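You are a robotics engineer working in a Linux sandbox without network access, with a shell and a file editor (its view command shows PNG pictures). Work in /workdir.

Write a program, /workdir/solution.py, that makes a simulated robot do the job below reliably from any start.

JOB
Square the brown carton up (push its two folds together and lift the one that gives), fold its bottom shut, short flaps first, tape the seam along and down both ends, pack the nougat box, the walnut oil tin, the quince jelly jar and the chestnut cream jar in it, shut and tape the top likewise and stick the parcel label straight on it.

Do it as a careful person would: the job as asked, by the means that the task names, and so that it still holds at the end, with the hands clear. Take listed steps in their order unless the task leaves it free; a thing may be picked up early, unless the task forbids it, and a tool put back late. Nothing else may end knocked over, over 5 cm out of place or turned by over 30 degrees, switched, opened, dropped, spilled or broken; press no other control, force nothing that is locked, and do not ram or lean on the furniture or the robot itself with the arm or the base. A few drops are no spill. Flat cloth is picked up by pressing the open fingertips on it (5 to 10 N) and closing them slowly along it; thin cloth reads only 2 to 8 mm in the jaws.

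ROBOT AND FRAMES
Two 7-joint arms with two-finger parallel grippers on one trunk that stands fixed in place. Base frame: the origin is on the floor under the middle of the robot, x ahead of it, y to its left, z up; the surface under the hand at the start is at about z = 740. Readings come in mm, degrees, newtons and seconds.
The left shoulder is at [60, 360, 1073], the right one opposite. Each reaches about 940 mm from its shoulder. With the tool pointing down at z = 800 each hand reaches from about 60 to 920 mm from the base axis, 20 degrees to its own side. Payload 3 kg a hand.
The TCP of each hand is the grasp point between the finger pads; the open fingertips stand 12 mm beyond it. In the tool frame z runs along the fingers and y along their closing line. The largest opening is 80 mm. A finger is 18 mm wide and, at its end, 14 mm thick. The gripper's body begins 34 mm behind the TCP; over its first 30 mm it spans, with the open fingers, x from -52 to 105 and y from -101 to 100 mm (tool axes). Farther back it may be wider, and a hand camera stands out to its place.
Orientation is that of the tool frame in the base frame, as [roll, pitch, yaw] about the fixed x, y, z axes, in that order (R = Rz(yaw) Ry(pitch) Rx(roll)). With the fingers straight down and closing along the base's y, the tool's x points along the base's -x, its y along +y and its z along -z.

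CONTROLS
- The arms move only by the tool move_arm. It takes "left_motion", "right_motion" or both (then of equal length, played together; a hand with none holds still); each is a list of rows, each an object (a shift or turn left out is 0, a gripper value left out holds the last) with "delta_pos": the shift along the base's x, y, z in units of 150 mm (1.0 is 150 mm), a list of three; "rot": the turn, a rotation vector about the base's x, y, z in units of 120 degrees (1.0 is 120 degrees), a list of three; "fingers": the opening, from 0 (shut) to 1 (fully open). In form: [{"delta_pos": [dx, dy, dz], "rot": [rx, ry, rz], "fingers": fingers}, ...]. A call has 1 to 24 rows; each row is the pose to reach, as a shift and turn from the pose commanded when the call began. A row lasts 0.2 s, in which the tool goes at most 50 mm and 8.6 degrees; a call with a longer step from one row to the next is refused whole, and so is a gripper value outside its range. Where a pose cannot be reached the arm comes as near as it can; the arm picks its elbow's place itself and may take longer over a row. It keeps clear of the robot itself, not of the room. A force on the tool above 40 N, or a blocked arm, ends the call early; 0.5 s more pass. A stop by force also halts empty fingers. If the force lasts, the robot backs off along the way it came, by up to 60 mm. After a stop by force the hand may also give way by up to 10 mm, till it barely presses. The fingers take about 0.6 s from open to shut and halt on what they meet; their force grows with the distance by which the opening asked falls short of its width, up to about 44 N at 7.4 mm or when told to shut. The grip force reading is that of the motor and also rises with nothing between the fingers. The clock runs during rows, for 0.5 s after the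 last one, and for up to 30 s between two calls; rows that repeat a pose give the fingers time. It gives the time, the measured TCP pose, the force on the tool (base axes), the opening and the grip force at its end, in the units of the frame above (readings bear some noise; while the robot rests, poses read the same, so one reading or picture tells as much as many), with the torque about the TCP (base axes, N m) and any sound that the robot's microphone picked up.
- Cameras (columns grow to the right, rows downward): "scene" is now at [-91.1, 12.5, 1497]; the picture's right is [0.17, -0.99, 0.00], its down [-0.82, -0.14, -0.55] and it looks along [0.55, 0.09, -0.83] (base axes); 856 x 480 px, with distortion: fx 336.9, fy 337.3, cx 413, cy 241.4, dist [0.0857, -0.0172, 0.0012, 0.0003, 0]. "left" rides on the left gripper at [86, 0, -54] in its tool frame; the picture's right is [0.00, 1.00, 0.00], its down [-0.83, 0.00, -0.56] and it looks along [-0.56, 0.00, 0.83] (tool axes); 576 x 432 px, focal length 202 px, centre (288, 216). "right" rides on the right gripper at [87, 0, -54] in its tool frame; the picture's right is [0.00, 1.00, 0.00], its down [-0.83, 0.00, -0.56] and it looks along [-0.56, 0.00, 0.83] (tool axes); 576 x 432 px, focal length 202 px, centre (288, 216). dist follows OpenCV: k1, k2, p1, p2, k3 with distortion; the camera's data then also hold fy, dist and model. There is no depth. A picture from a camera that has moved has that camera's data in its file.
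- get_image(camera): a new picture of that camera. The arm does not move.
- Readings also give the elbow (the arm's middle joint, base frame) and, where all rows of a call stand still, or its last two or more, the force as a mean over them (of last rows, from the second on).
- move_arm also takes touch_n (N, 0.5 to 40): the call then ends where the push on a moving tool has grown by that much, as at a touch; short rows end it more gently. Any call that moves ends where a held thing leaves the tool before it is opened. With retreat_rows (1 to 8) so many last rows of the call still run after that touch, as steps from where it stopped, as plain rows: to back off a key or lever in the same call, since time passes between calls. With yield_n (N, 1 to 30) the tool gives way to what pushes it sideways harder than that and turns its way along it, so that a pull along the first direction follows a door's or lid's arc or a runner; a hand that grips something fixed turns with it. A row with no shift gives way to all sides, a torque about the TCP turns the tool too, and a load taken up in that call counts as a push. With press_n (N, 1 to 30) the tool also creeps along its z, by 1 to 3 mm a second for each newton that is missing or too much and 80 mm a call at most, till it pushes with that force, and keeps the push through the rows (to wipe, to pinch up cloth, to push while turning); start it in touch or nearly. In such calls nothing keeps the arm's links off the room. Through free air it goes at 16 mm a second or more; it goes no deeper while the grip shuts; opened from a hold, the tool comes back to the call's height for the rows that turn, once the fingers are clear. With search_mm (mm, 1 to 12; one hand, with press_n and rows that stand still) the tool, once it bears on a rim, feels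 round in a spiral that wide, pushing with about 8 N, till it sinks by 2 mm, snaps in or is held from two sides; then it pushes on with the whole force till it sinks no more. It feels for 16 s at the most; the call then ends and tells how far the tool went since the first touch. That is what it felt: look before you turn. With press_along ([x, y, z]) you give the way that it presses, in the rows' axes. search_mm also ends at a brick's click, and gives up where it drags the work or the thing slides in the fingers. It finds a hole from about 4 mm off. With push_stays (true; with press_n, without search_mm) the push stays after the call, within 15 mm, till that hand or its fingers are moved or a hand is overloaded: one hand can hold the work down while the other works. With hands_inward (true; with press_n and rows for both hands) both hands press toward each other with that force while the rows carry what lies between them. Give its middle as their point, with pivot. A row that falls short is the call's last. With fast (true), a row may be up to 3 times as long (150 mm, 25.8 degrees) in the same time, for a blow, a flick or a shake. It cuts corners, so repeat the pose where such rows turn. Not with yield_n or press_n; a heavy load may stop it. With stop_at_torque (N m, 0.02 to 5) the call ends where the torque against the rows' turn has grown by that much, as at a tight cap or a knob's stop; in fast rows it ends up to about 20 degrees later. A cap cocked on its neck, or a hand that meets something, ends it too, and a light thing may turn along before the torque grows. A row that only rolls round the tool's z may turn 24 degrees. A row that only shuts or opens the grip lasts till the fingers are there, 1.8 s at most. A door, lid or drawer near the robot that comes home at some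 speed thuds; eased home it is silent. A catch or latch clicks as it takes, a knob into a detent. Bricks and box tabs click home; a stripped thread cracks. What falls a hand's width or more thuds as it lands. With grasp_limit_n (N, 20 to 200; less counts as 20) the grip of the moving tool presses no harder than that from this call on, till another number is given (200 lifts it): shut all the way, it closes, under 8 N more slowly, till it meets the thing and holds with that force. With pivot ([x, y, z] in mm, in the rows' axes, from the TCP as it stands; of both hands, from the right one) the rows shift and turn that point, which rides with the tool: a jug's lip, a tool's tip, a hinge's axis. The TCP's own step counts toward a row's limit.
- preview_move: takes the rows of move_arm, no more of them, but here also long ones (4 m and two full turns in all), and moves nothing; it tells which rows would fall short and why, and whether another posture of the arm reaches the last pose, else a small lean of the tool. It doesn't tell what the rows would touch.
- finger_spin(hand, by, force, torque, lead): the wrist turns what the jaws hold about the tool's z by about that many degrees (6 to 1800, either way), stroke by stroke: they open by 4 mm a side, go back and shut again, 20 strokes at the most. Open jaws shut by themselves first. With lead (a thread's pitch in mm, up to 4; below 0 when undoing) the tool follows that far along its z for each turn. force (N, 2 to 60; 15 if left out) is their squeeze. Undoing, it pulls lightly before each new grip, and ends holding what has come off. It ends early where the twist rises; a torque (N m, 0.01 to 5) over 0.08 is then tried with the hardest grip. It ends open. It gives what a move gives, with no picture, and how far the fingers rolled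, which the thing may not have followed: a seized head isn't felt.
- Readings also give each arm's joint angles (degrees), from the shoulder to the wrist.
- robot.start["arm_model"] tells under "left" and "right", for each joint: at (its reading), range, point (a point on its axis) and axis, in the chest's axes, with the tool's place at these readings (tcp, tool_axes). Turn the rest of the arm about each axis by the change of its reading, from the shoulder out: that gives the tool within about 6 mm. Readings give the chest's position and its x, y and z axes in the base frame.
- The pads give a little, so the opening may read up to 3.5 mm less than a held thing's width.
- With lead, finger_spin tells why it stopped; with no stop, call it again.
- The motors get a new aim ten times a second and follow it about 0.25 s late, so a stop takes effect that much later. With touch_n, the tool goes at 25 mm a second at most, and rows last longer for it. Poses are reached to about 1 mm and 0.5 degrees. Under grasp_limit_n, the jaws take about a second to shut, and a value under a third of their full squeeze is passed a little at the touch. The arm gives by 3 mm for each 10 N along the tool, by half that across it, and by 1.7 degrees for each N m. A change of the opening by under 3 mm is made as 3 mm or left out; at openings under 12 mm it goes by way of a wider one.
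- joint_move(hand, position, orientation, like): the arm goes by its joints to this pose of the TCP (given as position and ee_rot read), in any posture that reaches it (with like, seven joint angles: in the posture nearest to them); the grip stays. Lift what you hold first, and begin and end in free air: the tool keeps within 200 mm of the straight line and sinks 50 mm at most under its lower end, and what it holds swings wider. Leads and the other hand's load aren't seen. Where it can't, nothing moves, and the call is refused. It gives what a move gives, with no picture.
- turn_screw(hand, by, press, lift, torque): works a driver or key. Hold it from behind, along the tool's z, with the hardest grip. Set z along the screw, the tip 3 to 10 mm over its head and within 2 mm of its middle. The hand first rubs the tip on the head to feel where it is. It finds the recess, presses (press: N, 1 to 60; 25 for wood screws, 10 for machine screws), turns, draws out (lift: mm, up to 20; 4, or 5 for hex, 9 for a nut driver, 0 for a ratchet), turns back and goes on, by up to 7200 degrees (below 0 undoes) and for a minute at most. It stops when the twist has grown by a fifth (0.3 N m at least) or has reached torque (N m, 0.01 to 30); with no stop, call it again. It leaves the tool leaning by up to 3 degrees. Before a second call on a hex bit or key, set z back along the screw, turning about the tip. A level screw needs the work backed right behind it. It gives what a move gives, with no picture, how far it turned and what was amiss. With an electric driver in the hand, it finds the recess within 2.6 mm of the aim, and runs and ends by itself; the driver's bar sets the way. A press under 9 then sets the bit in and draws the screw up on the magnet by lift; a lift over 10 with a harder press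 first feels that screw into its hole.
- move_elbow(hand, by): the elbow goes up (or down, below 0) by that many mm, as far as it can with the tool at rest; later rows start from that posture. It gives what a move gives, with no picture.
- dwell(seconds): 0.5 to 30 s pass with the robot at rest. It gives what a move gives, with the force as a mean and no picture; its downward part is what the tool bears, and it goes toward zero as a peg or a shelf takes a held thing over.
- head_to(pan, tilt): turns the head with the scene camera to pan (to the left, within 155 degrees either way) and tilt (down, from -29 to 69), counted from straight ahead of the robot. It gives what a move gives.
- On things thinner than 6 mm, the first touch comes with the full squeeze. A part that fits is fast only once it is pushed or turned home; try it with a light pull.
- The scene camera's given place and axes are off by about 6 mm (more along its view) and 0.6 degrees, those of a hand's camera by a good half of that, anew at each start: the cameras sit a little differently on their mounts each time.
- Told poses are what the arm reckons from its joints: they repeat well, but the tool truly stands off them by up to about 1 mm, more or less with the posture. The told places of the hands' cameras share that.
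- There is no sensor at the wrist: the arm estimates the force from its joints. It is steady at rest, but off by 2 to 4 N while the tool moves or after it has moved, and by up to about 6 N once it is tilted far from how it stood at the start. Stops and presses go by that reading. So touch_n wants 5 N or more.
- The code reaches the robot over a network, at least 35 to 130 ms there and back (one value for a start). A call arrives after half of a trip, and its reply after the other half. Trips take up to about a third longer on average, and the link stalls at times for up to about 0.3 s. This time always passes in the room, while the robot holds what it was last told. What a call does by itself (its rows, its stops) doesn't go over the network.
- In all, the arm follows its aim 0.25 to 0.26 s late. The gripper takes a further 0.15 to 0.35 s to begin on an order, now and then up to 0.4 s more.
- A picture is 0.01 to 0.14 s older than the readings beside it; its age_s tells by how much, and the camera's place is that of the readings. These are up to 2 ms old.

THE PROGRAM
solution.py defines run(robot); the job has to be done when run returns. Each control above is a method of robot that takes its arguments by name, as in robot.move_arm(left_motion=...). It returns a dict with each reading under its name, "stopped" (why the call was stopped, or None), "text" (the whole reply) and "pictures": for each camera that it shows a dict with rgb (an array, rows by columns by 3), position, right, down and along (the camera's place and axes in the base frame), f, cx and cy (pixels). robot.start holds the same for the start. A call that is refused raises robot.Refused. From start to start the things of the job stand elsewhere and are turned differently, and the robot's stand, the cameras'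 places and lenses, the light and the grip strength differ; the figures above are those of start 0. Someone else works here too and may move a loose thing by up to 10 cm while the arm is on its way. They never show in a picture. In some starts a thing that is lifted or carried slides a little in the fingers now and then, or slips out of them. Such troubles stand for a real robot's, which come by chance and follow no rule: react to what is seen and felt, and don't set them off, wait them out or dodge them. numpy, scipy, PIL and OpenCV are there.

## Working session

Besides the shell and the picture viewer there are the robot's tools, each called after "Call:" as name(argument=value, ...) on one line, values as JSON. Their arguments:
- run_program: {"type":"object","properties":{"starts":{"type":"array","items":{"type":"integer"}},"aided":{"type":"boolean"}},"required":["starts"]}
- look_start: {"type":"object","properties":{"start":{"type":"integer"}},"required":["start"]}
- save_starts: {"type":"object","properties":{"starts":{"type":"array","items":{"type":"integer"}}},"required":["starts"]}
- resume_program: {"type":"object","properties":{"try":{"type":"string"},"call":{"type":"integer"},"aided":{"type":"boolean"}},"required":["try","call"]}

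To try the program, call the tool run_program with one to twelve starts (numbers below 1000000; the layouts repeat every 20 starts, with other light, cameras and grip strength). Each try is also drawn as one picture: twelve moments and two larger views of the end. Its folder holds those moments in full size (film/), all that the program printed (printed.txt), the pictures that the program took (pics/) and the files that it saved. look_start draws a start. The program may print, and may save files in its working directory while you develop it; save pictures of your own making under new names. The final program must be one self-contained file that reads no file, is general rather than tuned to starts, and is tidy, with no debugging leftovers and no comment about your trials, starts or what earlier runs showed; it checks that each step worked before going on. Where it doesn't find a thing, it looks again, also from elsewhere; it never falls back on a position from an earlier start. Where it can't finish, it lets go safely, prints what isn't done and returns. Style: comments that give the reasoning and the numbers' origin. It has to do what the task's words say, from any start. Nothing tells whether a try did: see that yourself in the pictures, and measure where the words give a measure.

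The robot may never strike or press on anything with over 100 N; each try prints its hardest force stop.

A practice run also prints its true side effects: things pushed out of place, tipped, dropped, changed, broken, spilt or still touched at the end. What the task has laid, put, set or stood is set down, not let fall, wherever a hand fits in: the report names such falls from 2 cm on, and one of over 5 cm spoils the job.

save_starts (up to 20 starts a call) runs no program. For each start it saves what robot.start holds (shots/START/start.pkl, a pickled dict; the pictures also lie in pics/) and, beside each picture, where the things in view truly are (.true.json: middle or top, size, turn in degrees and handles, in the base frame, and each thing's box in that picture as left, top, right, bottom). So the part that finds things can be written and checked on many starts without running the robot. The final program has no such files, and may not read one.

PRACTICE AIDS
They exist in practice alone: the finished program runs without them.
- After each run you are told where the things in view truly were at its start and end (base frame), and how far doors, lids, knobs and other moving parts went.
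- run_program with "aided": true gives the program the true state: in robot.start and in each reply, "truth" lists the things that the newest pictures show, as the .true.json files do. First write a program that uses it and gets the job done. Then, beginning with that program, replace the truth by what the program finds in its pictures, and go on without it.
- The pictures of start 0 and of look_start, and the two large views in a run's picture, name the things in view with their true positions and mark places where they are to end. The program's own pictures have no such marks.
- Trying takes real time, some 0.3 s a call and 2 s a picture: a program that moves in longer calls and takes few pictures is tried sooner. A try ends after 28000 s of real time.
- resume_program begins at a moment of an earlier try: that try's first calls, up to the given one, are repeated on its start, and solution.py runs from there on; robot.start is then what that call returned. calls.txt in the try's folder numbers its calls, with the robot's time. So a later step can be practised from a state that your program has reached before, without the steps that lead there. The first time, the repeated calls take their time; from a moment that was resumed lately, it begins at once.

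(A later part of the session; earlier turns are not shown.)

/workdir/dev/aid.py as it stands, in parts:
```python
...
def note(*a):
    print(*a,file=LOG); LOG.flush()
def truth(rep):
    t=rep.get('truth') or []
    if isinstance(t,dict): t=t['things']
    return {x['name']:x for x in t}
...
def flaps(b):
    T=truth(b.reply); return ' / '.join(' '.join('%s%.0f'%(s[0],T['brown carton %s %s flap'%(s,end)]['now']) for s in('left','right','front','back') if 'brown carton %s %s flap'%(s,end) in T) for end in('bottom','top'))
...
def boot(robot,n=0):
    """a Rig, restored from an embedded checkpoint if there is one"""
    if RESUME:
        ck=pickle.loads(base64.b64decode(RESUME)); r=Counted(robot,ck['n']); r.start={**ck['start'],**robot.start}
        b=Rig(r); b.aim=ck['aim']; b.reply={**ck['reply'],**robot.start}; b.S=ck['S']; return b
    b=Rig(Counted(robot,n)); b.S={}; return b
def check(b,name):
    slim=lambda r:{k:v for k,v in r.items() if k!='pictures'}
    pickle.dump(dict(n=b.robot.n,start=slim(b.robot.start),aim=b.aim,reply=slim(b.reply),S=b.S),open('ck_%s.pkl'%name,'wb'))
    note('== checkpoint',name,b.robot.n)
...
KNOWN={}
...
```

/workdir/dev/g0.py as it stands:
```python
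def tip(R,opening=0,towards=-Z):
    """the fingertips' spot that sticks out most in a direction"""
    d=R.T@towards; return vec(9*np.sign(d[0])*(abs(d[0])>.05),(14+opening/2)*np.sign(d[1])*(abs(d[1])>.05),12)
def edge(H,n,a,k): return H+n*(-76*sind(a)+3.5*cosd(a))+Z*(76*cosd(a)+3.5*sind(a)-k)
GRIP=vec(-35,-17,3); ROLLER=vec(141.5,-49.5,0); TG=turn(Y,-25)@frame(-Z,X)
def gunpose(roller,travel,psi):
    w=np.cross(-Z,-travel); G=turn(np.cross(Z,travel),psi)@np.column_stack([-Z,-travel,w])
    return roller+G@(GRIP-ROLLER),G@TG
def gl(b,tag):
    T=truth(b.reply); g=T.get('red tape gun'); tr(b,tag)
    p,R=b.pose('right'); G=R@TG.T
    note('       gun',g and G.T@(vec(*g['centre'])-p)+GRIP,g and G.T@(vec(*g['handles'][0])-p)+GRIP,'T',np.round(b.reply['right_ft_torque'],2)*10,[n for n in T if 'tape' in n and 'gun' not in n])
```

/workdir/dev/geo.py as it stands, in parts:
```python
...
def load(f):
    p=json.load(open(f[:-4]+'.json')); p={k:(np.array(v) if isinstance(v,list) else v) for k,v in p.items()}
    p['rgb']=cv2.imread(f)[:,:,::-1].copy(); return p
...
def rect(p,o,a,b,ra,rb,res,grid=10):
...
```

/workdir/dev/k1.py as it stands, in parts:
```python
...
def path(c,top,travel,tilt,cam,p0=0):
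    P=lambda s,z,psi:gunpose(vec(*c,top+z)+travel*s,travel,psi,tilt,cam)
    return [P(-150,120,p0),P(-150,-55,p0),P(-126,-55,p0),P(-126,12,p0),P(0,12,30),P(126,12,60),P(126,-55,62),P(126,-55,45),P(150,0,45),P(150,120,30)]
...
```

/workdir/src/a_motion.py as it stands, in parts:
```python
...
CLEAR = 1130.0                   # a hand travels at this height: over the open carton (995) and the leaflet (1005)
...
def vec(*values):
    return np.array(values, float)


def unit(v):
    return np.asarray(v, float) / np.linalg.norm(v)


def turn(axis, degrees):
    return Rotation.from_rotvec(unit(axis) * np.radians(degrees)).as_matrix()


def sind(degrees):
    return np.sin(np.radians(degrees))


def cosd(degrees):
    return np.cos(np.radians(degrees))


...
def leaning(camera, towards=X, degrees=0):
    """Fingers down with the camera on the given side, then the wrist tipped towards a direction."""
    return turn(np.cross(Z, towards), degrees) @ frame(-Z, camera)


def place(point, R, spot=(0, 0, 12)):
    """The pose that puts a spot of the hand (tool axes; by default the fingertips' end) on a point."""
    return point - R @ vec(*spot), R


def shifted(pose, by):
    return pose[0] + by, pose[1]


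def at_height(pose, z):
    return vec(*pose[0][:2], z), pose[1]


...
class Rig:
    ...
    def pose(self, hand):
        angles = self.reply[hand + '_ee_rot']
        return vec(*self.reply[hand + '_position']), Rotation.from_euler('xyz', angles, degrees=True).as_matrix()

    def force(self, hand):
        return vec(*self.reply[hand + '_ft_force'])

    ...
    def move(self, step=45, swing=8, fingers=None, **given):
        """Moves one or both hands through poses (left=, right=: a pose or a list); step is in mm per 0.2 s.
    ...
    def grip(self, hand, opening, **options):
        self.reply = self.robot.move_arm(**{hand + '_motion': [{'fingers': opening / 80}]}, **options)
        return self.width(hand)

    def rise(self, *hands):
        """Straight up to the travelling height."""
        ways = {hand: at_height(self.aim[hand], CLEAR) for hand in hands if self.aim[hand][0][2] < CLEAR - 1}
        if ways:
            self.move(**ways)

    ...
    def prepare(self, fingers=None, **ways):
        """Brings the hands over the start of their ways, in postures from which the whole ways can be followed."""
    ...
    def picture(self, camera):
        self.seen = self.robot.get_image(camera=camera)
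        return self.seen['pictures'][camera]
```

Call:
resume_program(try="061_start6", call=334, aided=true)

```text
start 6: the program ran to its end; ended at 715 s after 59 calls; force stops 0; side effects: none; picture: runs/062_start6/film.png
truly, at the start (base frame, mm): brown carton middle [485.0, -125.0, 742.0], turned -90.0 degrees; nougat box middle [549.0, 222.0, 757.0], turned -14.0 degrees; brown carton inside top [440.0, -125.0, 818.0], turned -90.0 degrees; walnut oil tin middle [487.0, 105.0, 773.0], turned -118.0 degrees; quince jelly jar middle [373.0, 29.0, 771.0], turned -16.0 degrees; chestnut cream jar middle [436.0, 193.0, 771.0], turned 61.0 degrees; parcel label middle [593.0, 110.0, 815.0], turned -90.0 degrees; brown carton back top flap middle [574.0, -275.0, 751.0], turned to 0.0 degrees (shut 90.0, open 0.0); brown carton back wall middle [485.0, -275.0, 751.0], turned to 178.0 degrees (shut 90.0, open 0.0); label feeder middle [631.0, 110.0, 777.0], turned -90.0 degrees; leaflet middle [834.0, -200.0, 873.0], turned -90.0 degrees; brown carton front top flap middle [574.0, -125.0, 742.0], turned to 0.0 degrees (shut 90.0, open 0.0); brown carton left top flap middle [570.0, -90.0, 748.0], turned to 0.0 degrees (shut 90.0, open 0.0); brown carton back bottom flap middle [396.0, -275.0, 751.0], turned to 0.0 degrees (shut 90.0, open 0.0); brown carton left wall middle [485.0, -90.0, 748.0], turned to 2.0 degrees (shut 90.0, open 0.0); red tape gun middle [514.0, -526.0, 769.0], turned 10.0 degrees
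truly, at the end (base frame, mm): brown carton middle [432.0, -167.0, 792.0], turned 89.0 degrees; nougat box middle [479.0, -167.0, 760.0], turned -2.0 degrees; brown carton inside top [509.0, -168.0, 748.0], turned 89.0 degrees; walnut oil tin middle [550.0, -170.0, 777.0], turned 178.0 degrees; quince jelly jar middle [508.0, -114.0, 778.0], turned 162.0 degrees; chestnut cream jar middle [507.0, -225.0, 778.0], turned 150.0 degrees; parcel label middle [593.0, 110.0, 815.0], turned -90.0 degrees; brown carton right top flap middle [511.0, -56.0, 877.0], turned to -0.2 degrees (shut 90.0, open 0.0); brown carton front top flap middle [403.0, -166.0, 867.0], turned to -50.2 degrees (shut 90.0, open 0.0); brown carton back top flap middle [614.0, -170.0, 869.0], turned to -48.0 degrees (shut 90.0, open 0.0); brown carton left top flap middle [507.0, -280.0, 877.0], turned to -0.0 degrees (shut 90.0, open 0.0); brown carton right wall middle [511.0, -56.0, 792.0], turned to 90.1 degrees (shut 90.0, open 0.0); brown carton back wall middle [586.0, -170.0, 792.0], turned to 89.9 degrees (shut 90.0, open 0.0); brown carton left wall middle [507.0, -280.0, 792.0], turned to 90.1 degrees (shut 90.0, open 0.0); brown carton right bottom flap middle [510.0, -95.0, 745.0], turned to 89.7 degrees (shut 90.0, open 0.0); brown carton front bottom flap middle [470.0, -167.0, 742.0], turned to 90.0 degrees (shut 90.0, open 0.0)
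truly, parts that move: brown carton back top flap turns from 90 (shut) to 0 (open) degrees: 0 at the start, -64.4 to 0 on the way, -48 at the end; brown carton back wall turns from 90 (shut) to 0 (open) degrees: 178 at the start, 89.9 to 178 on the way, 89.9 at the end; brown carton front top flap turns from 90 (shut) to 0 (open) degrees: 0 at the start, -64.2 to 0 on the way, -50.2 at the end; brown carton left top flap turns from 90 (shut) to 0 (open) degrees: 0 at the start, 0 to 0 on the way, -0 at the end; brown carton back bottom flap turns from 90 (shut) to 0 (open) degrees: 0 at the start, 0 to 90 on the way, 90 at the end; brown carton left wall turns from 90 (shut) to 0 (open) degrees: 2 at the start, 2 to 90.1 on the way, 90.1 at the end; brown carton right top flap turns from 90 (shut) to 0 (open) degrees: -0.2 at the start, -0.2 to -0.2 on the way, -0.2 at the end; brown carton right wall turns from 90 (shut) to 0 (open) degrees: 90.1 at the start, 90.1 to 90.1 on the way, 90.1 at the end
```

```bash
cd /workdir; dev/show 3 1 8 | grep -v '^swing'
```

```text
plan left -2606 [  49.  -57.  -11.  173. -164.   29.  -23.]
the left arm has no posture for this step
plan left 24 [  23.  -26.    1.  136.    0.   70. -156.]
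at #340  r-0 f-50 b-48 ([431.0, -167.0, 792.0], 89.0, 90) ([436.0, 193.0, 771.0], 61.0, 0) L [0. 1. 0.] []
w 43.2
lift #342  r-0 f-50 b-48 ([431.0, -167.0, 792.0], 89.0, 90) ([436.0, 193.0, 841.0], 61.0, 0) L [-2.  2. -5.] []
plan left 24 [ 55.  38.  -5.  54.   3.  88. -39.]
over #345  l-0 r-0 f-50 b-48 ([431.0, -167.0, 792.0], 89.0, 90) ([506.0, -224.0, 935.0], 150.0, 0) L [-0.  0. -2.] []
z30 #346  l-0 r-0 f-50 b-48 ([431.0, -167.0, 792.0], 89.0, 90) ([506.0, -224.0, 815.0], 150.0, 0) L [ 1.  1. -4.] []
z15 #347  l-0 f-50 b-48 ([431.0, -167.0, 792.0], 89.0, 90) ([505.0, -225.0, 800.0], 150.0, 0) L [-0. -0. -2.] []
z8 #348  l-0 f-53 b-49 ([431.0, -167.0, 792.0], 89.0, 90) ([505.0, -225.0, 795.0], 150.0, 0) L [-2. -0.  5.] []
z4 #349  l-0 f-56 b-53 ([431.0, -167.0, 792.0], 89.0, 90) ([506.0, -225.0, 793.0], 150.0, 0) L [0. 0. 4.] []
z0 #350  l-0 f-61 b-57 ([431.0, -167.0, 792.0], 89.0, 90) ([507.0, -226.0, 791.0], 150.0, 0) L [-2.  2. 10.] []
open #351  l-0 f-57 b-54 ([431.0, -167.0, 792.0], 89.0, 90) ([507.0, -226.0, 778.0], 150.0, 0) L [-2.  1.  1.] []
out #352  l-0 r-0 f-50 b-48 ([431.0, -167.0, 792.0], 89.0, 90) ([507.0, -226.0, 778.0], 150.0, 0) L [-1.  1. -1.] []
== checkpoint chestnut 353
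plan left 23 [ 48. -18.  -4. 129. -16.  74. -69.]
at #359  r-0 f-50 b-48 ([431.0, -167.0, 792.0], 89.0, 90) ([411.0, 91.0, 773.0], -119.0, 0) L [0. 0. 1.] []
w 36.1
lift #361  r-0 f-50 b-48 ([431.0, -167.0, 792.0], 89.0, 90) ([412.0, 91.0, 844.0], -119.0, 0) L [ 0. -0. -2.] []
plan left 17 [  50.   25.   -1.   79.  -12.   67. -128.]
over #364  l-0 r-0 f-50 b-48 ([431.0, -167.0, 792.0], 89.0, 90) ([550.0, -169.0, 930.0], 178.0, 0) L [ 0.  1. -2.] []
z30 #365  l-0 r-0 b-48 ([431.0, -167.0, 792.0], 89.0, 90) ([551.0, -169.0, 809.0], 178.0, 0) L [ 0.  1. -2.] []
z15 #366  l-0 r-0 b-51 ([431.0, -167.0, 792.0], 89.0, 90) ([550.0, -170.0, 796.0], 178.0, 0) L [-0.  1.  0.] []
z8 #367  l-0 r-0 b-57 ([431.0, -167.0, 792.0], 89.0, 90) ([551.0, -170.0, 788.0], 178.0, 0) L [-1.  1.  1.] []
z4 #368  l-0 r-0 b-61 ([431.0, -167.0, 792.0], 89.0, 90) ([551.0, -170.0, 785.0], 178.0, 0) L [ 1. -1.  1.] []
z0 #369  l-0 r-0 b-64 ([431.0, -167.0, 792.0], 89.0, 90) ([549.0, -170.0, 780.0], 178.0, 0) L [1. 1. 0.] []
open #370  l-0 r-0 b-64 ([432.0, -167.0, 792.0], 89.0, 90) ([550.0, -170.0, 777.0], 178.0, 0) L [-0. -1. -0.] []
out #371  l-0 r-0 f-50 b-48 ([432.0, -167.0, 792.0], 89.0, 90) ([550.0, -170.0, 777.0], 178.0, 0) L [ 2.  0. -2.] []
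== checkpoint walnut 372
plan left 24 [ 51. -18.  -4. 129.  -1.  69. -42.]
at #378  r-0 f-50 b-48 ([432.0, -167.0, 792.0], 89.0, 90) ([373.0, 29.0, 771.0], -16.0, 0) L [ 1.  1. -2.] []
w 43.5
lift #380  r-0 f-50 b-48 ([432.0, -167.0, 792.0], 89.0, 90) ([372.0, 29.0, 841.0], -16.0, 0) L [ 1.  1. -5.] []
plan left 15 [-78. -65.  80.  83.  66. 103. 103.]
over #383  l-0 r-0 f-50 b-48 ([432.0, -167.0, 792.0], 89.0, 90) ([508.0, -113.0, 935.0], 162.0, 0) L [ 1.  0. -3.] []
z30 #384  l-0 r-0 f-50 b-48 ([432.0, -167.0, 792.0], 89.0, 90) ([508.0, -112.0, 816.0], 162.0, 0) L [ 0.  0. -2.] []
z15 #385  r-0 f-50 b-48 ([432.0, -167.0, 792.0], 89.0, 90) ([508.0, -112.0, 801.0], 163.0, 0) L [ 2.  1. -1.] []
z8 #386  r-0 f-53 b-49 ([432.0, -167.0, 792.0], 89.0, 90) ([508.0, -112.0, 795.0], 162.0, 0) L [0. 1. 1.] []
z4 #387  r-0 f-58 b-53 ([432.0, -167.0, 792.0], 89.0, 90) ([508.0, -113.0, 793.0], 162.0, 0) L [-1.  2.  6.] []
z0 #388  r-0 f-64 b-58 ([432.0, -167.0, 792.0], 89.0, 90) ([508.0, -113.0, 791.0], 162.0, 0) L [0. 1. 8.] []
open #389  r-0 f-61 b-55 ([432.0, -167.0, 792.0], 89.0, 90) ([508.0, -114.0, 778.0], 162.0, 0) L [0. 2. 1.] []
out #390  l-0 r-0 f-50 b-48 ([432.0, -167.0, 792.0], 89.0, 90) ([508.0, -114.0, 778.0], 162.0, 0) L [ 0. -2. -4.] []
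== checkpoint quince 391
```

View /workdir/v/a.jpg

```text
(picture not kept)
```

```bash
cd /workdir
python3 - <<'E'
import cv2,numpy as np
a=cv2.imread('runs/062_start6/pics/452_left.png')[240:390,310:560]; b=cv2.imread('runs/062_start6/pics/432_left.png')[250:400,326:576]
cv2.imwrite('v/a.jpg',cv2.resize(np.hstack([a,b]),None,fx=2.5,fy=2.5,interpolation=cv2.INTER_CUBIC))
E
cat dev/geo.py; cat runs/062_start6/pics/452_left.json; for n in 048 053 054; do awk '/^def run/{p=1} /^RESUME=b/{p=0} p' runs/${n}_*/solution.py | head -3; done
```

```text
import numpy as np, cv2, json
def load(f):
    p=json.load(open(f[:-4]+'.json')); p={k:(np.array(v) if isinstance(v,list) else v) for k,v in p.items()}
    p['rgb']=cv2.imread(f)[:,:,::-1].copy(); return p
def project(p,P):
    d=np.asarray(P,float)-p['position']; z=d@p['along']; x=d@p['right']/z; y=d@p['down']/z
    if 'dist' in p:
        k1,k2,p1,p2,k3=p['dist']; r=x*x+y*y; s=1+k1*r+k2*r*r+k3*r**3
        x,y=x*s+2*p1*x*y+p2*(r+2*x*x),y*s+p1*(r+2*y*y)+2*p2*x*y
    return np.stack([p['cx']+p['f']*x,p['cy']+p.get('fy',p['f'])*y],-1)
def rect(p,o,a,b,ra,rb,res,grid=10):
    s=np.arange(ra[0],ra[1],1/res); t=np.arange(rb[1],rb[0],-1/res)
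    P=np.asarray(o)+s[None,:,None]*np.asarray(a)+t[:,None,None]*np.asarray(b)
    uv=project(p,P).astype(np.float32)
    im=cv2.remap(p['rgb'][:,:,::-1],uv[...,0]-.5,uv[...,1]-.5,cv2.INTER_CUBIC)
    im=(255*(im/255.)**.7).astype(np.uint8)
    if grid:
        for k in range(int(np.ceil(ra[0]/grid)*grid),int(ra[1]),grid):
            for l in range(int(np.ceil(rb[0]/grid)*grid),int(rb[1]),grid):
                cv2.circle(im,(int((k-ra[0])*res),int((rb[1]-l)*res)),1,(0,255,0),-1)
            if k%(2*grid)==0: cv2.putText(im,str(k),(int((k-ra[0])*res)-10,12),0,.4,(0,255,255),1)
        for l in range(int(np.ceil(rb[0]/grid)*grid),int(rb[1]),grid):
            if l%(2*grid)==0: cv2.putText(im,str(l),(0,int((rb[1]-l)*res)+4),0,.4,(0,255,255),1)
    return im
{"position": [374.6, 116.2, 902.9], "right": [1.0, -0.0, 0.0012], "down": [-0.0007, -0.827, 0.5623], "along": [0.001, -0.5623, -0.827], "f": 201.7, "cx": 288.0, "cy": 216.0, "age_s": 0.023}def run(robot):
    b=boot(robot)
    c,u=b.S['c'],b.S['u']; v=np.cross(Z,u)
def run(robot):
    b=boot(robot,201)
    g=vec(575,-715,769); G=turn(Z,10); pick=(g+G@GRIP,G@TG)
def run(robot):
    b=boot(robot)
    to=vec(515,-247,866)
```

View /workdir/v/a.jpg

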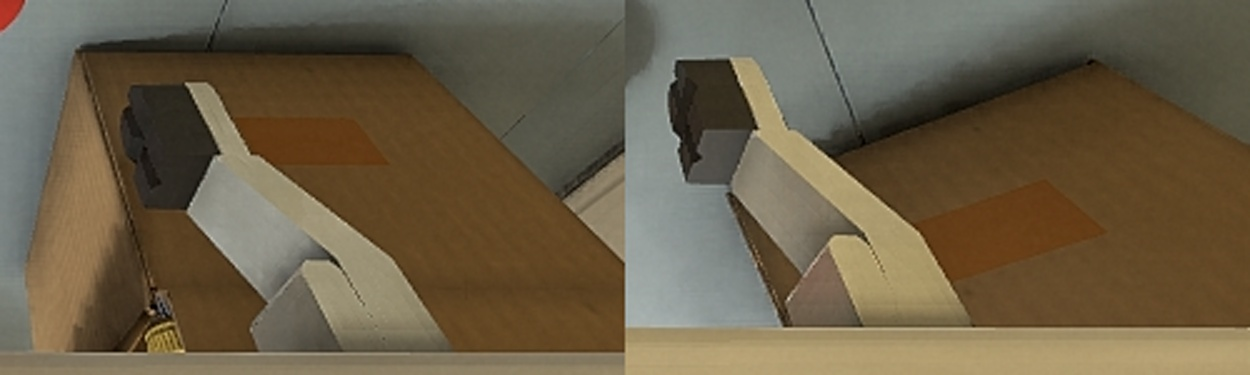

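```bash
cd /workdir; python3 - <<'E'
import sys; sys.path.insert(0,'dev')
from geo import *
ims=[]
for f in ('452','432'):
    p=load(f'runs/062_start6/pics/{f}_left.png')
    ims.append(rect(p,(510,-54.5,740),(-1,0.017,0),(0,0,1),(-85,85),(-10,100),3.5))
cv2.imwrite('v/a.jpg',np.hstack(ims))
E
for n in 048 049 050 051 052 053; do echo "## $n"; awk '/^def run/{p=1} /^RESUME=b/{p=0} p' runs/${n}_*/solution.py | tail -n +3 | head -9| cut -c1-170;  done; grep -v '^       gun' runs/048*/log.txt | cut -c1-140
```

```text
## 048
    c,u=b.S['c'],b.S['u']; v=np.cross(Z,u)
    p,R=b.pose('right'); G=R@TG.T; g=truth(b.reply)['red tape gun']; w0,w1=[(G.T@(vec(*x)-p)+GRIP)[2] for x in(g['centre'],g['handles'][0])]; off=w0+(w0-w1)*141.5/93; not
    b.S['off']=off
    P=lambda s,z,psi:gunpose(c+Z*(54.5+z)-u*s+v*off,-u,psi)
    b.move(left=shifted(b.aim['left'],-Z*5),step=2); tr(b,'hold')
    b.move(right=P(-135,-55,0))
    b.move(right=P(-119,-55,0),step=2); gl(b,'touch')
    b.move(right=P(-120,-10,0),step=5); gl(b,'up')
    b.move(right=[P(-124,5,0),P(-120,18,0),P(-105,18,0)],step=5); gl(b,'corner')
## 049
    c,u,off=b.S['c'],b.S['u'],b.S['off']; v=np.cross(Z,u)
    P=lambda s,z,psi:gunpose(c+Z*(54.5+z)-u*s+v*off,-u,psi)
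    b.move(left=shifted(b.aim['left'],-u*150+Z*50))
    for x in (-10,10,30,50,70,90):
        b.move(right=P(x,10,0),step=5); gl(b,'x%d'%x)
    b.picture('scene'); check(b,'x90')
    b.move(right=P(90,25,0),step=3); gl(b,'up'); b.picture('scene')
    b.move(right=P(90,50,0),step=5); gl(b,'up'); b.picture('scene')
    b.move(right=P(90,100,0),step=10); gl(b,'up'); b.picture('scene')
## 050
    c,u,off=b.S['c'],b.S['u'],b.S['off']; v=np.cross(Z,u)
    P=lambda s,z,psi,w=0:gunpose(c+Z*(54.5+z)-u*s+v*(off+w),-u,psi)
    for z in range(40,100,5):
        b.move(right=P(90,z,0),step=5); note('lift',z,snd(b))
        if snd(b): break
    b.move(right=P(-100,40,0,48))
    x=-100
    for z in (14,13,12.5,12,11.5,11,10.5,10,9):
        b.move(right=P(x,z,0,48),step=3); s=snd(b); x+=12; b.move(right=P(x,z,0,48),step=4); s2=snd(b); b.reply=robot.dwell(seconds=.6); note('z',z,b.pose('right')[0][2]-
## 051
    c,u,off=b.S['c'],b.S['u'],b.S['off']; v=np.cross(Z,u)
    P=lambda s,z,psi,w=0:gunpose(c+Z*(54.5+z)-u*s+v*(off+w),-u,psi)
    for z in (90,95,100,105,110):
        b.move(right=P(90,z,0),step=10); note('lift',z,snd(b))
        if snd(b): break
    b.move(right=P(-105,40,0,8))
    x=-105
    for z in (15,14,13.3,12.6,12,11,10):
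        b.move(right=P(x,z,0,8),step=3); s=snd(b); x+=6; b.move(right=P(x,z,0,8),step=3); s2=snd(b); b.reply=robot.dwell(seconds=.6); note('z',z,round(b.pose('right')[0][
## 052
    c,u,off=b.S['c'],b.S['u'],b.S['off']; v=np.cross(Z,u)
    P=lambda s,z,psi,w=0:gunpose(c+Z*(54.5+z)-u*s+v*(off+w),-u,psi)
    def st(tag): 
        s=snd(b); note(tag,b.force('right'),true_box(b),s)
    b.move(left=shifted(b.aim['left'],vec(-100,200,50)))
    b.move(right=P(90,16,0),step=5); b.move(right=P(90,16,52)); st('turned')
    b.move(right=P(90,9,52),step=3); st('down')
    for x in (100,110): b.move(right=P(x,9,52),step=3); st('x%d'%x)
    for a in (0,15,30,45,60,75,90): b.move(right=P(113.5+9.5*sind(a),9.5*cosd(a),52),step=3); st('a%d'%a)
## 053
    g=vec(575,-715,769); G=turn(Z,10); pick=(g+G@GRIP,G@TG)
    b.prepare(left=[(vec(450,300,CLEAR),leaning(-X))])
    b.prepare(right=[pick]); b.move(right=shifted(pick,Z*40)); note(b.move(right=shifted(pick,-Z*5),step=3,touch_n=5),b.pose('right')[0]-pick[0]); b.grip('right',60); b.m
    note(truth(b.reply)['red tape gun']); check(b,'gundown')
    to=vec(515,-247,866)
    for k in range(2):
        b.rise('left','right'); c,u=pose_now(b); note(c,u); spin(b,c,u,to,920.5)
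    b.rise('left','right'); c,u=pose_now(b); note(c,u); check(b,'spun')
off -14.510266916311775
hold #153 th90 l90 r90 f88 b88 / l-0 f0 [ 515. -247.  866.] (-91.0, 90) L [ 1.  4. 11.] R [-1.  0. -4.]
touch #155 th90 l90 r90 f89 b89 / l-0 f0 [ 515. -247.  866.] (-91.0, 90) L [ 1.  4. 10.] R [-2. -4. -4.]
up #156 th90 l90 r90 f89 b89 / l-0 f0 [ 515. -247.  866.] (-91.0, 90) L [ 0.  4. 10.] R [-2. -2. -2.] heard: rip
corner #157 th90 l90 r90 f89 b89 / l-0 f0 [ 515. -247.  866.] (-91.0, 90) L [ 1.  3. 10.] R [-1.  0. -4.]
land #158 th90 l90 r90 f90 b89 / l-0 f0 [ 515. -247.  866.] (-91.0, 90) L [ 1.  3. 10.] R [-1.  0. -1.]
x-80 #159 th90 l90 r90 f90 b90 / l-0 f0 [ 515. -247.  866.] (-91.0, 90) L [ 1.  3. 10.] R [-2.  0. -4.]
x-60 #160 th90 l90 r90 f90 b90 / l-0 f0 [ 515. -247.  866.] (-91.0, 90) L [1. 3. 9.] R [-2. -0. -2.]
x-30 #161 th90 l90 r90 f90 b90 / l-0 f0 [ 515. -247.  866.] (-91.0, 90) L [ 1.  3. 10.] R [-1. -0. -4.] heard: snap
== checkpoint mid 161
left off #164 th90 l90 r90 f89 b88 / l-0 f1 [ 515.  -246.5  866. ] (-91.0, 90) L [-1. -1. -1.] R [-2. -1.  4.] heard: rip
== checkpoint free 167
```

View /workdir/v/a.jpg

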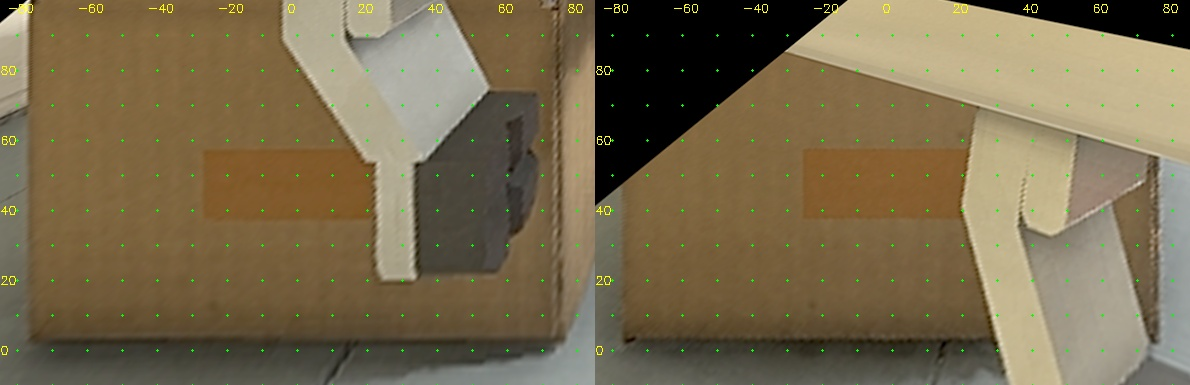

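```bash
cd /workdir
cat > dev/p3.py <<'E'
def tp(b,tag):
    T=truth(b.reply); f=T.get('brown carton')
    note(tag,'#%d'%b.robot.n,flaps(b).split('/')[1],f and (f['centre'],f['yaw'],f['tilt']),'L',b.force('left').round(),'R',b.force('right').round(),[k for k in b.reply['text'].split('\n') if 'hear' in k])
def where(b):
    T=truth(b.robot.get_image(camera='scene')); KNOWN.update(T); f=T['brown carton']; u=turn(Z,f['yaw'])@X
    c=vec(*f['centre'])-np.cross(Z,u)*76.8; c[2]=794; return c,-u
def park(b,hand): b.prepare(**{hand:[(vec(450,300 if hand=='left' else -600,CLEAR),leaning(-X))]})
def run(robot):
    b=boot(robot); park(b,'left')
    c,u=where(b); v=np.cross(Z,u)
    hold=(c-u*111.7+Z*(123-12),leaning(-v,-v,20)); R=leaning(u,u,15)
    def at(s,h,z): return place(c+u*50+v*s*(75+h)+Z*(51+z),R,tip(R,0,-v*s-Z))
    way=lambda s:[at(s,75,110),at(s,75,35),at(s,40,42),at(s,3,55)]+[at(s,3-58*sind(a),58*cosd(a)) for a in (15,30,45)]+[at(s,10,60),at(s,30,110)]
    b.prepare(fingers=30,left=[hold]); b.move(left=shifted(hold,Z*40)); b.move(left=hold,step=10); b.grip('left',0); b.move(left=shifted(hold,-Z*4),step=2); tp(b,'held')
    b.prepare(fingers=0,right=[shifted(way(1)[0],u*200)]+way(1)+way(-1))
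    for s in (1,-1):
        w=way(s); b.move(right=[at_height(b.aim['right'],1000),at_height(w[0],1000),w[0]]); b.move(right=w[1],step=15)
        for i in (2,3,6): b.move(right=w[(i if i<6 else 4):i+1],step=8); tp(b,'a%d'%i)
        b.move(right=w[7:],step=15); tp(b,'rest')
    b.move(right=shifted(w[-1],u*200+Z*100)); b.move(left=hold,step=2); b.grip('left',30); park(b,'left'); tp(b,'end'); check(b,'unsplayed')
    c,u=where(b); v=np.cross(Z,u)
    K=lambda a:np.interp(a,[0,15,30],[1.5,1.5,0])
    def play(hand,way,tag):
        b.move(**{hand:at_height(way[0],1000)}); b.move(**{hand:way[0]}); b.move(**{hand:way[1]},step=3); tp(b,'touch')
        b.move(**{hand:way[2:10]},step=4); tp(b,tag);  b.move(**{hand:way[10:]},step=4); tp(b,tag)
    R=leaning(-v,v,20)
    short=lambda s:[place(edge(c+u*110*s+Z*47,u*s,a,k)-u*s*3+v*10,R,(-9,0,12)) for a,k in [(0,-15)]+[(a,K(a)) for a in range(0,106,5)]]
    b.prepare(fingers=0,right=short(1)+short(-1))
    for s in (1,-1): w=short(s); play('right',w,'short'); b.move(right=w[:9:-1]+[at_height(w[10],1000)],step=12)
    hold=place(c+v*15+Z*50.5,R,(-9,0,12))
    b.move(right=shifted(hold,Z*75),fingers=80); tp(b,'over'); b.move(right=hold,step=5); tp(b,'held')
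    out=unit(-u-v); RL=leaning(out,out,30)
    way=[place(edge(c-u*75-v*75+Z*51,-v,a,k)-v*np.interp(a,[30,90],[0,22]),RL,(-9,0,12)) for a,k in [(0,-15)]+[(a,K(a)) for a in range(0,91,5)]]
    far=shifted(way[0],-u*200+Z*40)
    b.prepare(fingers=0,left=[far]+way); b.move(left=far); play('left',way,'front')
    b.rise('right'); b.move(left=way[:6:-1],step=8); b.move(left=[way[0],far]); tp(b,'L off'); park(b,'left')
    R=leaning(-v,v,12)
    way=[place(edge(c+u*20+v*75+Z*51,v,a,k)+v*np.interp(a,[0,30,90],[0,3,14]),R) for a,k in [(0,-15)]+[(a,K(a)) for a in range(0,89,4)]]
    b.move(right=at_height(way[0],CLEAR),fingers=0); play('right',way,'back'); b.move(right=way[:8:-1],step=8); b.rise('right'); tp(b,'off'); check(b,'four'); b.picture('scene')
E
dev/rs 62 quince src/a_motion.py dev/aid.py dev/g0.py dev/p3.py
```

```text
062_start6 call 391
```

Call:
resume_program(try="062_start6", call=391, aided=true)

```text
start 6: the program crashed; ended at 780 s after 37 calls; force stops 1, the hardest at 47 N; side effects: pc carton back top is still touched; picture: runs/063_start6/film.png
truly, at the start (base frame, mm): brown carton middle [485.0, -125.0, 742.0], turned -90.0 degrees; nougat box middle [549.0, 222.0, 757.0], turned -14.0 degrees; brown carton inside top [440.0, -125.0, 818.0], turned -90.0 degrees; walnut oil tin middle [487.0, 105.0, 773.0], turned -118.0 degrees; quince jelly jar middle [373.0, 29.0, 771.0], turned -16.0 degrees; chestnut cream jar middle [436.0, 193.0, 771.0], turned 61.0 degrees; parcel label middle [593.0, 110.0, 815.0], turned -90.0 degrees; brown carton back top flap middle [574.0, -275.0, 751.0], turned to 0.0 degrees (shut 90.0, open 0.0); brown carton back wall middle [485.0, -275.0, 751.0], turned to 178.0 degrees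 (shut 90.0, open 0.0); label feeder middle [631.0, 110.0, 777.0], turned -90.0 degrees; leaflet middle [834.0, -200.0, 873.0], turned -90.0 degrees; brown carton front top flap middle [574.0, -125.0, 742.0], turned to 0.0 degrees (shut 90.0, open 0.0); brown carton left top flap middle [570.0, -90.0, 748.0], turned to 0.0 degrees (shut 90.0, open 0.0); brown carton back bottom flap middle [396.0, -275.0, 751.0], turned to 0.0 degrees (shut 90.0, open 0.0); brown carton left wall middle [485.0, -90.0, 748.0], turned to 2.0 degrees (shut 90.0, open 0.0); red tape gun middle [514.0, -526.0, 769.0], turned 10.0 degrees
truly, at the end (base frame, mm): brown carton middle [434.0, -167.0, 792.0], turned 90.0 degrees; nougat box middle [481.0, -165.0, 761.0], turned 0.0 degrees; brown carton inside top [511.0, -166.0, 748.0], turned 90.0 degrees; walnut oil tin middle [553.0, -166.0, 777.0], turned -180.0 degrees; quince jelly jar middle [372.0, 29.0, 771.0], turned -16.0 degrees; chestnut cream jar middle [511.0, -223.0, 778.0], turned 154.0 degrees; parcel label middle [593.0, 110.0, 815.0], turned -90.0 degrees; brown carton back top flap middle [586.0, -166.0, 881.0], turned to 3.0 degrees (shut 90.0, open 0.0); brown carton left top flap middle [512.0, -277.0, 877.0], turned to 1.4 degrees (shut 90.0, open 0.0); brown carton front top flap middle [438.0, -167.0, 881.0], turned to 6.1 degrees (shut 90.0, open 0.0); brown carton back wall middle [588.0, -166.0, 792.0], turned to 89.9 degrees (shut 90.0, open 0.0); brown carton left wall middle [512.0, -278.0, 792.0], turned to 90.1 degrees (shut 90.0, open 0.0); brown carton left bottom flap middle [512.0, -240.0, 745.0], turned to 89.7 degrees (shut 90.0, open 0.0); brown carton right top flap middle [510.0, -55.0, 877.0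], turned to 0.4 degrees (shut 90.0, open 0.0); brown carton back bottom flap middle [550.0, -166.0, 742.0], turned to 90.0 degrees (shut 90.0, open 0.0); brown carton front bottom flap middle [472.0, -166.0, 742.0], turned to 90.0 degrees (shut 90.0, open 0.0)
truly, parts that move: brown carton back top flap turns from 90 (shut) to 0 (open) degrees: 0 at the start, -64.4 to 41.2 on the way, 3 at the end; brown carton back wall turns from 90 (shut) to 0 (open) degrees: 178 at the start, 89.9 to 178 on the way, 89.9 at the end; brown carton front top flap turns from 90 (shut) to 0 (open) degrees: 0 at the start, -62 to 39.9 on the way, 6.1 at the end; brown carton left top flap turns from 90 (shut) to 0 (open) degrees: 0 at the start, 0 to 1.4 on the way, 1.4 at the end; brown carton back bottom flap turns from 90 (shut) to 0 (open) degrees: 0 at the start, 0 to 90 on the way, 90 at the end; brown carton left wall turns from 90 (shut) to 0 (open) degrees: 2 at the start, 2 to 90.1 on the way, 90.1 at the end; brown carton right top flap turns from 90 (shut) to 0 (open) degrees: -0.2 at the start, -0.2 to 0.7 on the way, 0.4 at the end; brown carton right wall turns from 90 (shut) to 0 (open) degrees: 90.1 at the start, 90.1 to 90.1 on the way, 90.1 at the end
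Traceback (most recent call last):
  File "solution.py", line 376, in run
    for s in (1,-1): w=short(s); play('right',w,'short'); b.move(right=w[:9:-1]+[at_height(w[10],1000)],step=12)
                                 ~~~~^^^^^^^^^^^^^^^^^^^
  File "solution.py", line 372, in play
    b.move(**{hand:way[2:10]},step=4); tp(b,tag);  b.move(**{hand:way[10:]},step=4); tp(b,tag)
                                                   ~~~~~~^^^^^^^^^^^^^^^^^^^^^^^^^^
  File "solution.py", line 214, in move
    raise Trouble(stop)
<run_path>.Trouble: stopped in row 19 (right hand): the force on the tool passed its limit at 47 N (the readings are from after the stop); the commanded pose is now the measured one
```

```bash
cd /workdir; dev/show | grep -v '^swing'
```

```text
plan left 24 [ 10. -29.  -1. 139.  -1.  70.   9.]
plan left 24 [ 49.   2.  -3. 112. -17.  53.  54.]
held #400  l-0 r0 f-50 b-48 ([431.0, -167.0, 792.0], 89.0, 90) L [2. 4. 8.] R [-0.  0.  0.] []
plan right 13 [-43.  12.  37.  97.   8.  74. -98.]
a2 #405  l-0 r0 f-50 b-32 ([430.0, -166.0, 792.0], 88.0, 90) L [-2.  3.  5.] R [3. 1. 4.] []
a3 #406  l-0 r0 f-50 b-2 ([430.0, -166.0, 792.0], 88.0, 90) L [-1.  2.  4.] R [3. 1. 5.] []
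a6 #407  l-0 r0 f-50 b41 ([430.0, -166.0, 792.0], 88.0, 90) L [-2.  3.  5.] R [2. 1. 5.] []
rest #408  l-0 r0 f-50 b6 ([430.0, -166.0, 792.0], 88.0, 90) L [-2.  3.  5.] R [-0.  1.  1.] []
a2 #411  l-0 r1 f-34 b6 ([435.0, -168.0, 792.0], 90.0, 90) L [1. 1. 8.] R [-4.  1.  4.] []
a3 #412  l-0 r1 f-4 b6 ([435.0, -168.0, 792.0], 90.0, 90) L [1. 2. 8.] R [-3.  2.  6.] []
a6 #413  l-0 r1 f40 b6 ([435.0, -168.0, 792.0], 90.0, 90) L [2. 1. 7.] R [-1.  1.  3.] []
rest #414  l-0 r1 f6 b6 ([435.0, -168.0, 792.0], 90.0, 90) L [2. 1. 6.] R [1. 2. 2.] []
plan left 24 [ 10. -29.  -1. 139.  -1.  70.   9.]
end #419  l-0 r0 f6 b6 ([434.0, -168.0, 792.0], 90.0, 90) L [ 0. -0. -2.] R [0. 1. 1.] []
== checkpoint unsplayed 419
plan right 24 [  5.  -4.   3. 112.   3.  92.   8.]
touch #426  l-0 r0 f6 b6 ([434.0, -168.0, 792.0], 90.0, 90) L [ 0. -0. -1.] R [0. 1. 2.] []
short #427  l1 r0 f6 b6 ([434.0, -168.0, 792.0], 90.0, 90) L [ 2. -0. -1.] R [-1.  1.  2.] []
```

```bash
cd /workdir
python3 - <<'E'
import cv2,numpy as np
ims=[cv2.resize(cv2.imread(f'shots/{s}/pics/000_scene.png')[:, 108:748],None,fx=.5,fy=.5,interpolation=cv2.INTER_AREA) for s in range(20)]
cv2.imwrite('v/a.jpg',np.vstack([np.hstack(ims[i:i+5]) for i in range(0,20,5)]))
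E
```

```text
(no output)
```

View /workdir/v/a.jpg

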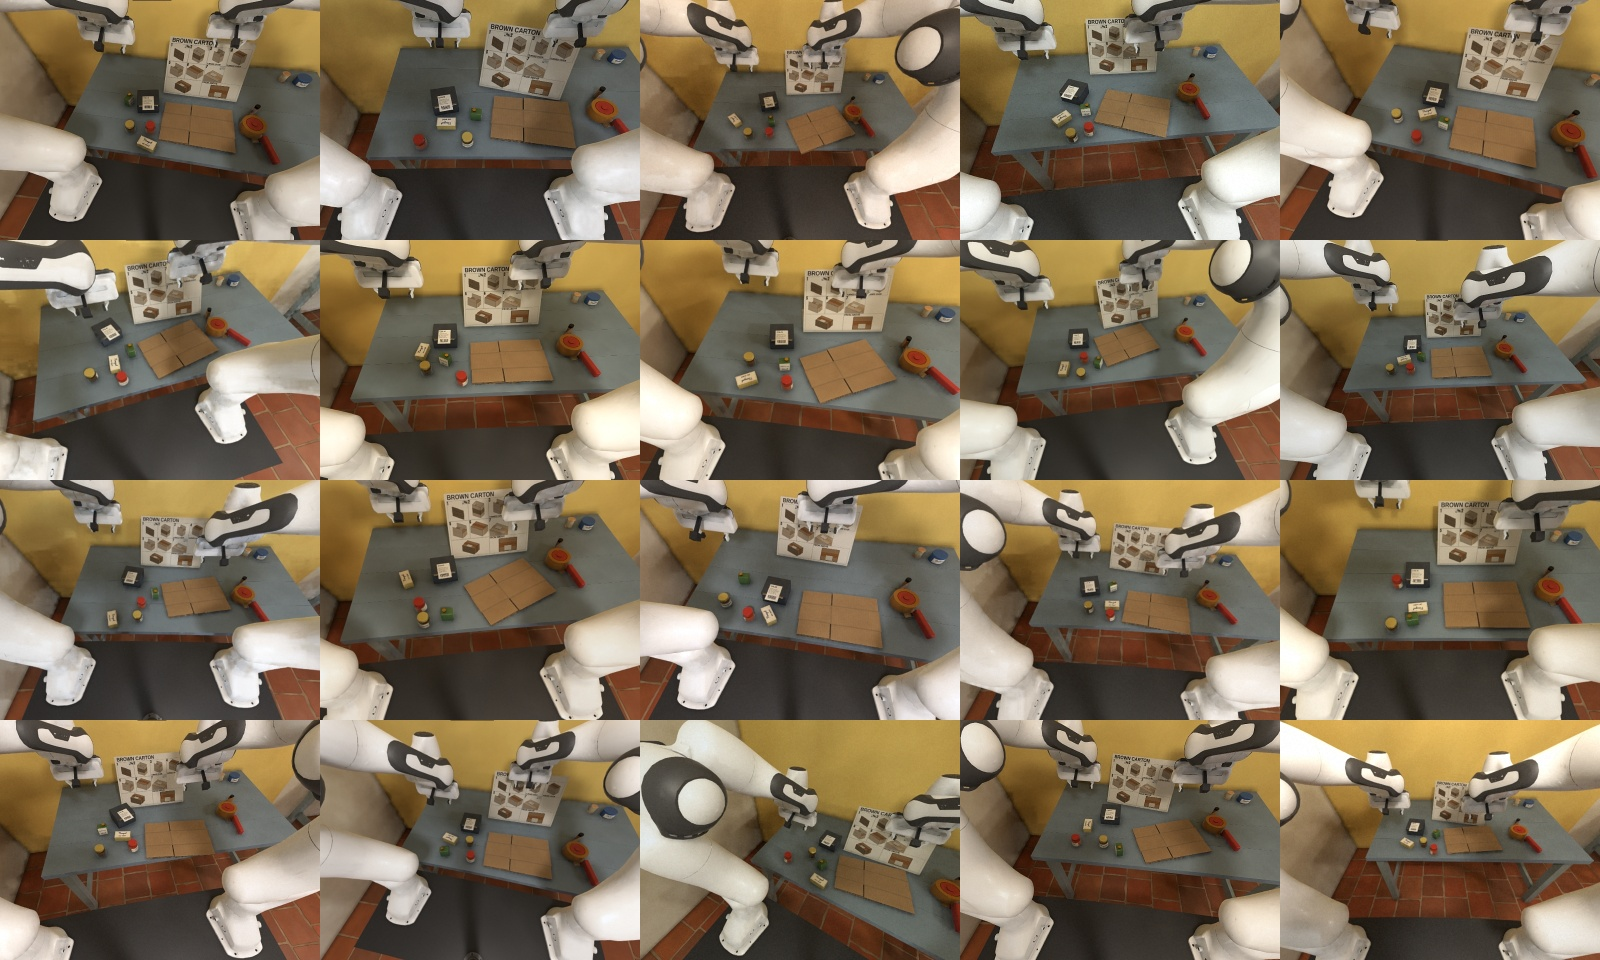

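```bash
cd /workdir; cat > dev/p4.py <<'E'
def tp(b,tag):
    T=truth(b.reply); f=T.get('brown carton')
    note(tag,'#%d'%b.robot.n,flaps(b).split('/')[1],f and (f['centre'],f['yaw'],f['tilt']),'L',b.force('left').round(),'R',b.force('right').round(),[k for k in b.reply['text'].split('\n') if 'hear' in k])
def where(b):
    T=truth(b.robot.get_image(camera='scene')); KNOWN.update(T); f=T['brown carton']; u=turn(Z,f['yaw'])@X
    c=vec(*f['centre'])-np.cross(Z,u)*76.8; c[2]=792.3; return c,-u
def park(b,hand): b.prepare(**{hand:[(vec(450,300 if hand=='left' else -600,CLEAR),leaning(-X))]})
def feel(b,hand,pose,d,newtons,back=4,most=7):
    b.move(**{hand:shifted(pose,-d*back)},step=5); f0=b.force(hand); fs=[]
    for k in np.arange(-back+1.5,most,1.):
        b.move(**{hand:shifted(pose,d*k)}); f=-(b.force(hand)-f0)@d; fs.append(round(f,1))
        if f>=newtons: break
    note('  feel',k,vec(*fs)); return d*k
def run(robot):
    b=boot(robot)
    c,u=where(b); v=np.cross(Z,u)
    def play(hand,way,tag):
        b.move(**{hand:at_height(way[0],1000)}); b.move(**{hand:shifted(way[0],Z*15)}); d=feel(b,hand,way[0],-Z,5); tp(b,'touch')
        way=[shifted(p,d*max(0,1-i/8)) for i,p in enumerate(way)]
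        b.move(**{hand:way[1:9]},step=4); tp(b,tag);  b.move(**{hand:way[9:]},step=4); tp(b,tag)
    R=leaning(-v,v,20)
    short=lambda s:[place(edge(c+u*110*s+Z*47,u*s,a,0)-u*s*3+v*0,R,(-9,0,12)) for a in range(0,111,5)]
    b.prepare(fingers=0,right=short(1)+short(-1))
    for s in (1,-1): w=short(s); play('right',w,'short'); b.move(right=w[:9:-1]+[at_height(w[10],1000)],step=12); tp(b,'rest')
    b.picture('right')
    def hold(al,h,roll):
        Q=turn(v,-roll)@R
        return place(c+v*2-u*(110-76*sind(al)+9)+Z*(47+76*cosd(al)+3.5*sind(al)+h),Q,(-9,54*np.sign(Q[:,1]@-u),12))
    b.move(right=hold(54,20,14),fingers=80); tp(b,'over'); b.move(right=[hold(54,0,14),hold(62,0,14),hold(70,0,14)],step=5); tp(b,'half')
    b.move(right=place(c+v*2+Z*50.5,R,(-9,0,12)),step=5,swing=3); tp(b,'held')
    out=unit(-u-v); RL=leaning(out,out,30)
    way=[place(edge(c-u*75-v*75+Z*51,-v,a,0)-v*np.interp(a,[30,90],[0,22]),RL,(-9,0,12)) for a in range(5,91,5)]
    far=shifted(way[0],-u*200+Z*60)
    b.prepare(fingers=0,left=[far]+way); b.move(left=far); play('left',way,'front')
    b.rise('right'); b.move(left=way[:6:-1],step=8); b.move(left=[shifted(way[0],Z*15),far]); tp(b,'L off'); park(b,'left')
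    R=leaning(-v,v,12)
    way=[place(edge(c+u*20+v*75+Z*51,v,a,0)+v*np.interp(a,[0,30,90],[0,3,14]),R) for a in range(4,89,4)]
    b.move(right=at_height(way[0],CLEAR),fingers=0); play('right',way,'back'); b.move(right=way[:8:-1],step=8); b.rise('right'); tp(b,'off'); check(b,'four'); b.picture('scene')
    c,u=where(b); v=np.cross(Z,u)
    g=vec(*KNOWN['red tape gun']['centre']) if 'red tape gun' in KNOWN else vec(575,-715,769); G=turn(Z,10)
    pick=(g+G@GRIP,G@TG)
    b.prepare(fingers=60,right=[pick]); b.move(right=shifted(pick,Z*40)); b.move(right=pick,step=10)
    note(b.grip('right',0)); b.move(right=shifted(pick,Z*30),step=8); b.move(right=at_height(pick,1000),step=20); b.rise('right')
    P=lambda s,z,psi=-35:gunpose(c+Z*(54.5+z)-u*s,-u,psi)
    way=[P(-170,80),P(-150,-60),P(-126,-60),P(-126,12),P(110,12),P(110,120)]
    b.prepare(right=way); gl(b,'over'); b.move(right=way[0])
    RL=leaning(u,-u,30); hold=place(c-u*70+Z*54.5,RL,tip(RL))
    b.prepare(fingers=60,left=[shifted(hold,-u*150+Z*80),hold]); b.move(left=shifted(hold,Z*70)); b.move(left=shifted(hold,Z*3),step=8); tp(b,'hold')
    b.move(left=shifted(hold,-Z*6),step=2); tp(b,'hold'); b.S.update(c=c,u=u); check(b,'ready')
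    p,R=b.pose('right'); G=R@TG.T; g=truth(b.reply)['red tape gun']; w0,w1=[(G.T@(vec(*x)-p)+GRIP)[2] for x in(g['centre'],g['handles'][0])]; off=w0+(w0-w1)*141.5/93; note('off',off)
    P=lambda s,z,psi=-35:gunpose(c+Z*(54.5+z)-u*s+v*off,-u,psi)
    b.move(right=P(-150,-60),step=20); d=feel(b,'right',P(-125.5,-60),-u,5,6,10); gl(b,'touch')
    for z in (-40,-20,-4): b.move(right=shifted(P(-125.5,z),d-u),step=4); gl(b,'z%d'%z)
    b.move(right=[P(-132,-2),P(-130,20),P(-108,20)],step=6); gl(b,'corner'); d=feel(b,'right',P(-108,12),-Z,5,6,10)
    for x in (-80,-50,-20,10): b.move(right=shifted(P(x,11),d),step=5); gl(b,'x%d'%x)
    b.picture('scene'); b.picture('left')
    b.move(left=shifted(b.aim['left'],Z*25-u*10),step=8); b.move(left=shifted(b.aim['left'],Z*60-u*250))
    for x in (50,100): b.move(right=shifted(P(x,11),d),step=5); gl(b,'x%d'%x)
    b.move(right=P(100,130),step=15); gl(b,'up'); b.move(right=P(-300,130)); b.picture('scene'); b.picture('right'); check(b,'strip')
E
dev/rs 63 unsplayed src/a_motion.py dev/aid.py dev/g0.py dev/p4.py
```

```text
063_start6 call 419
```

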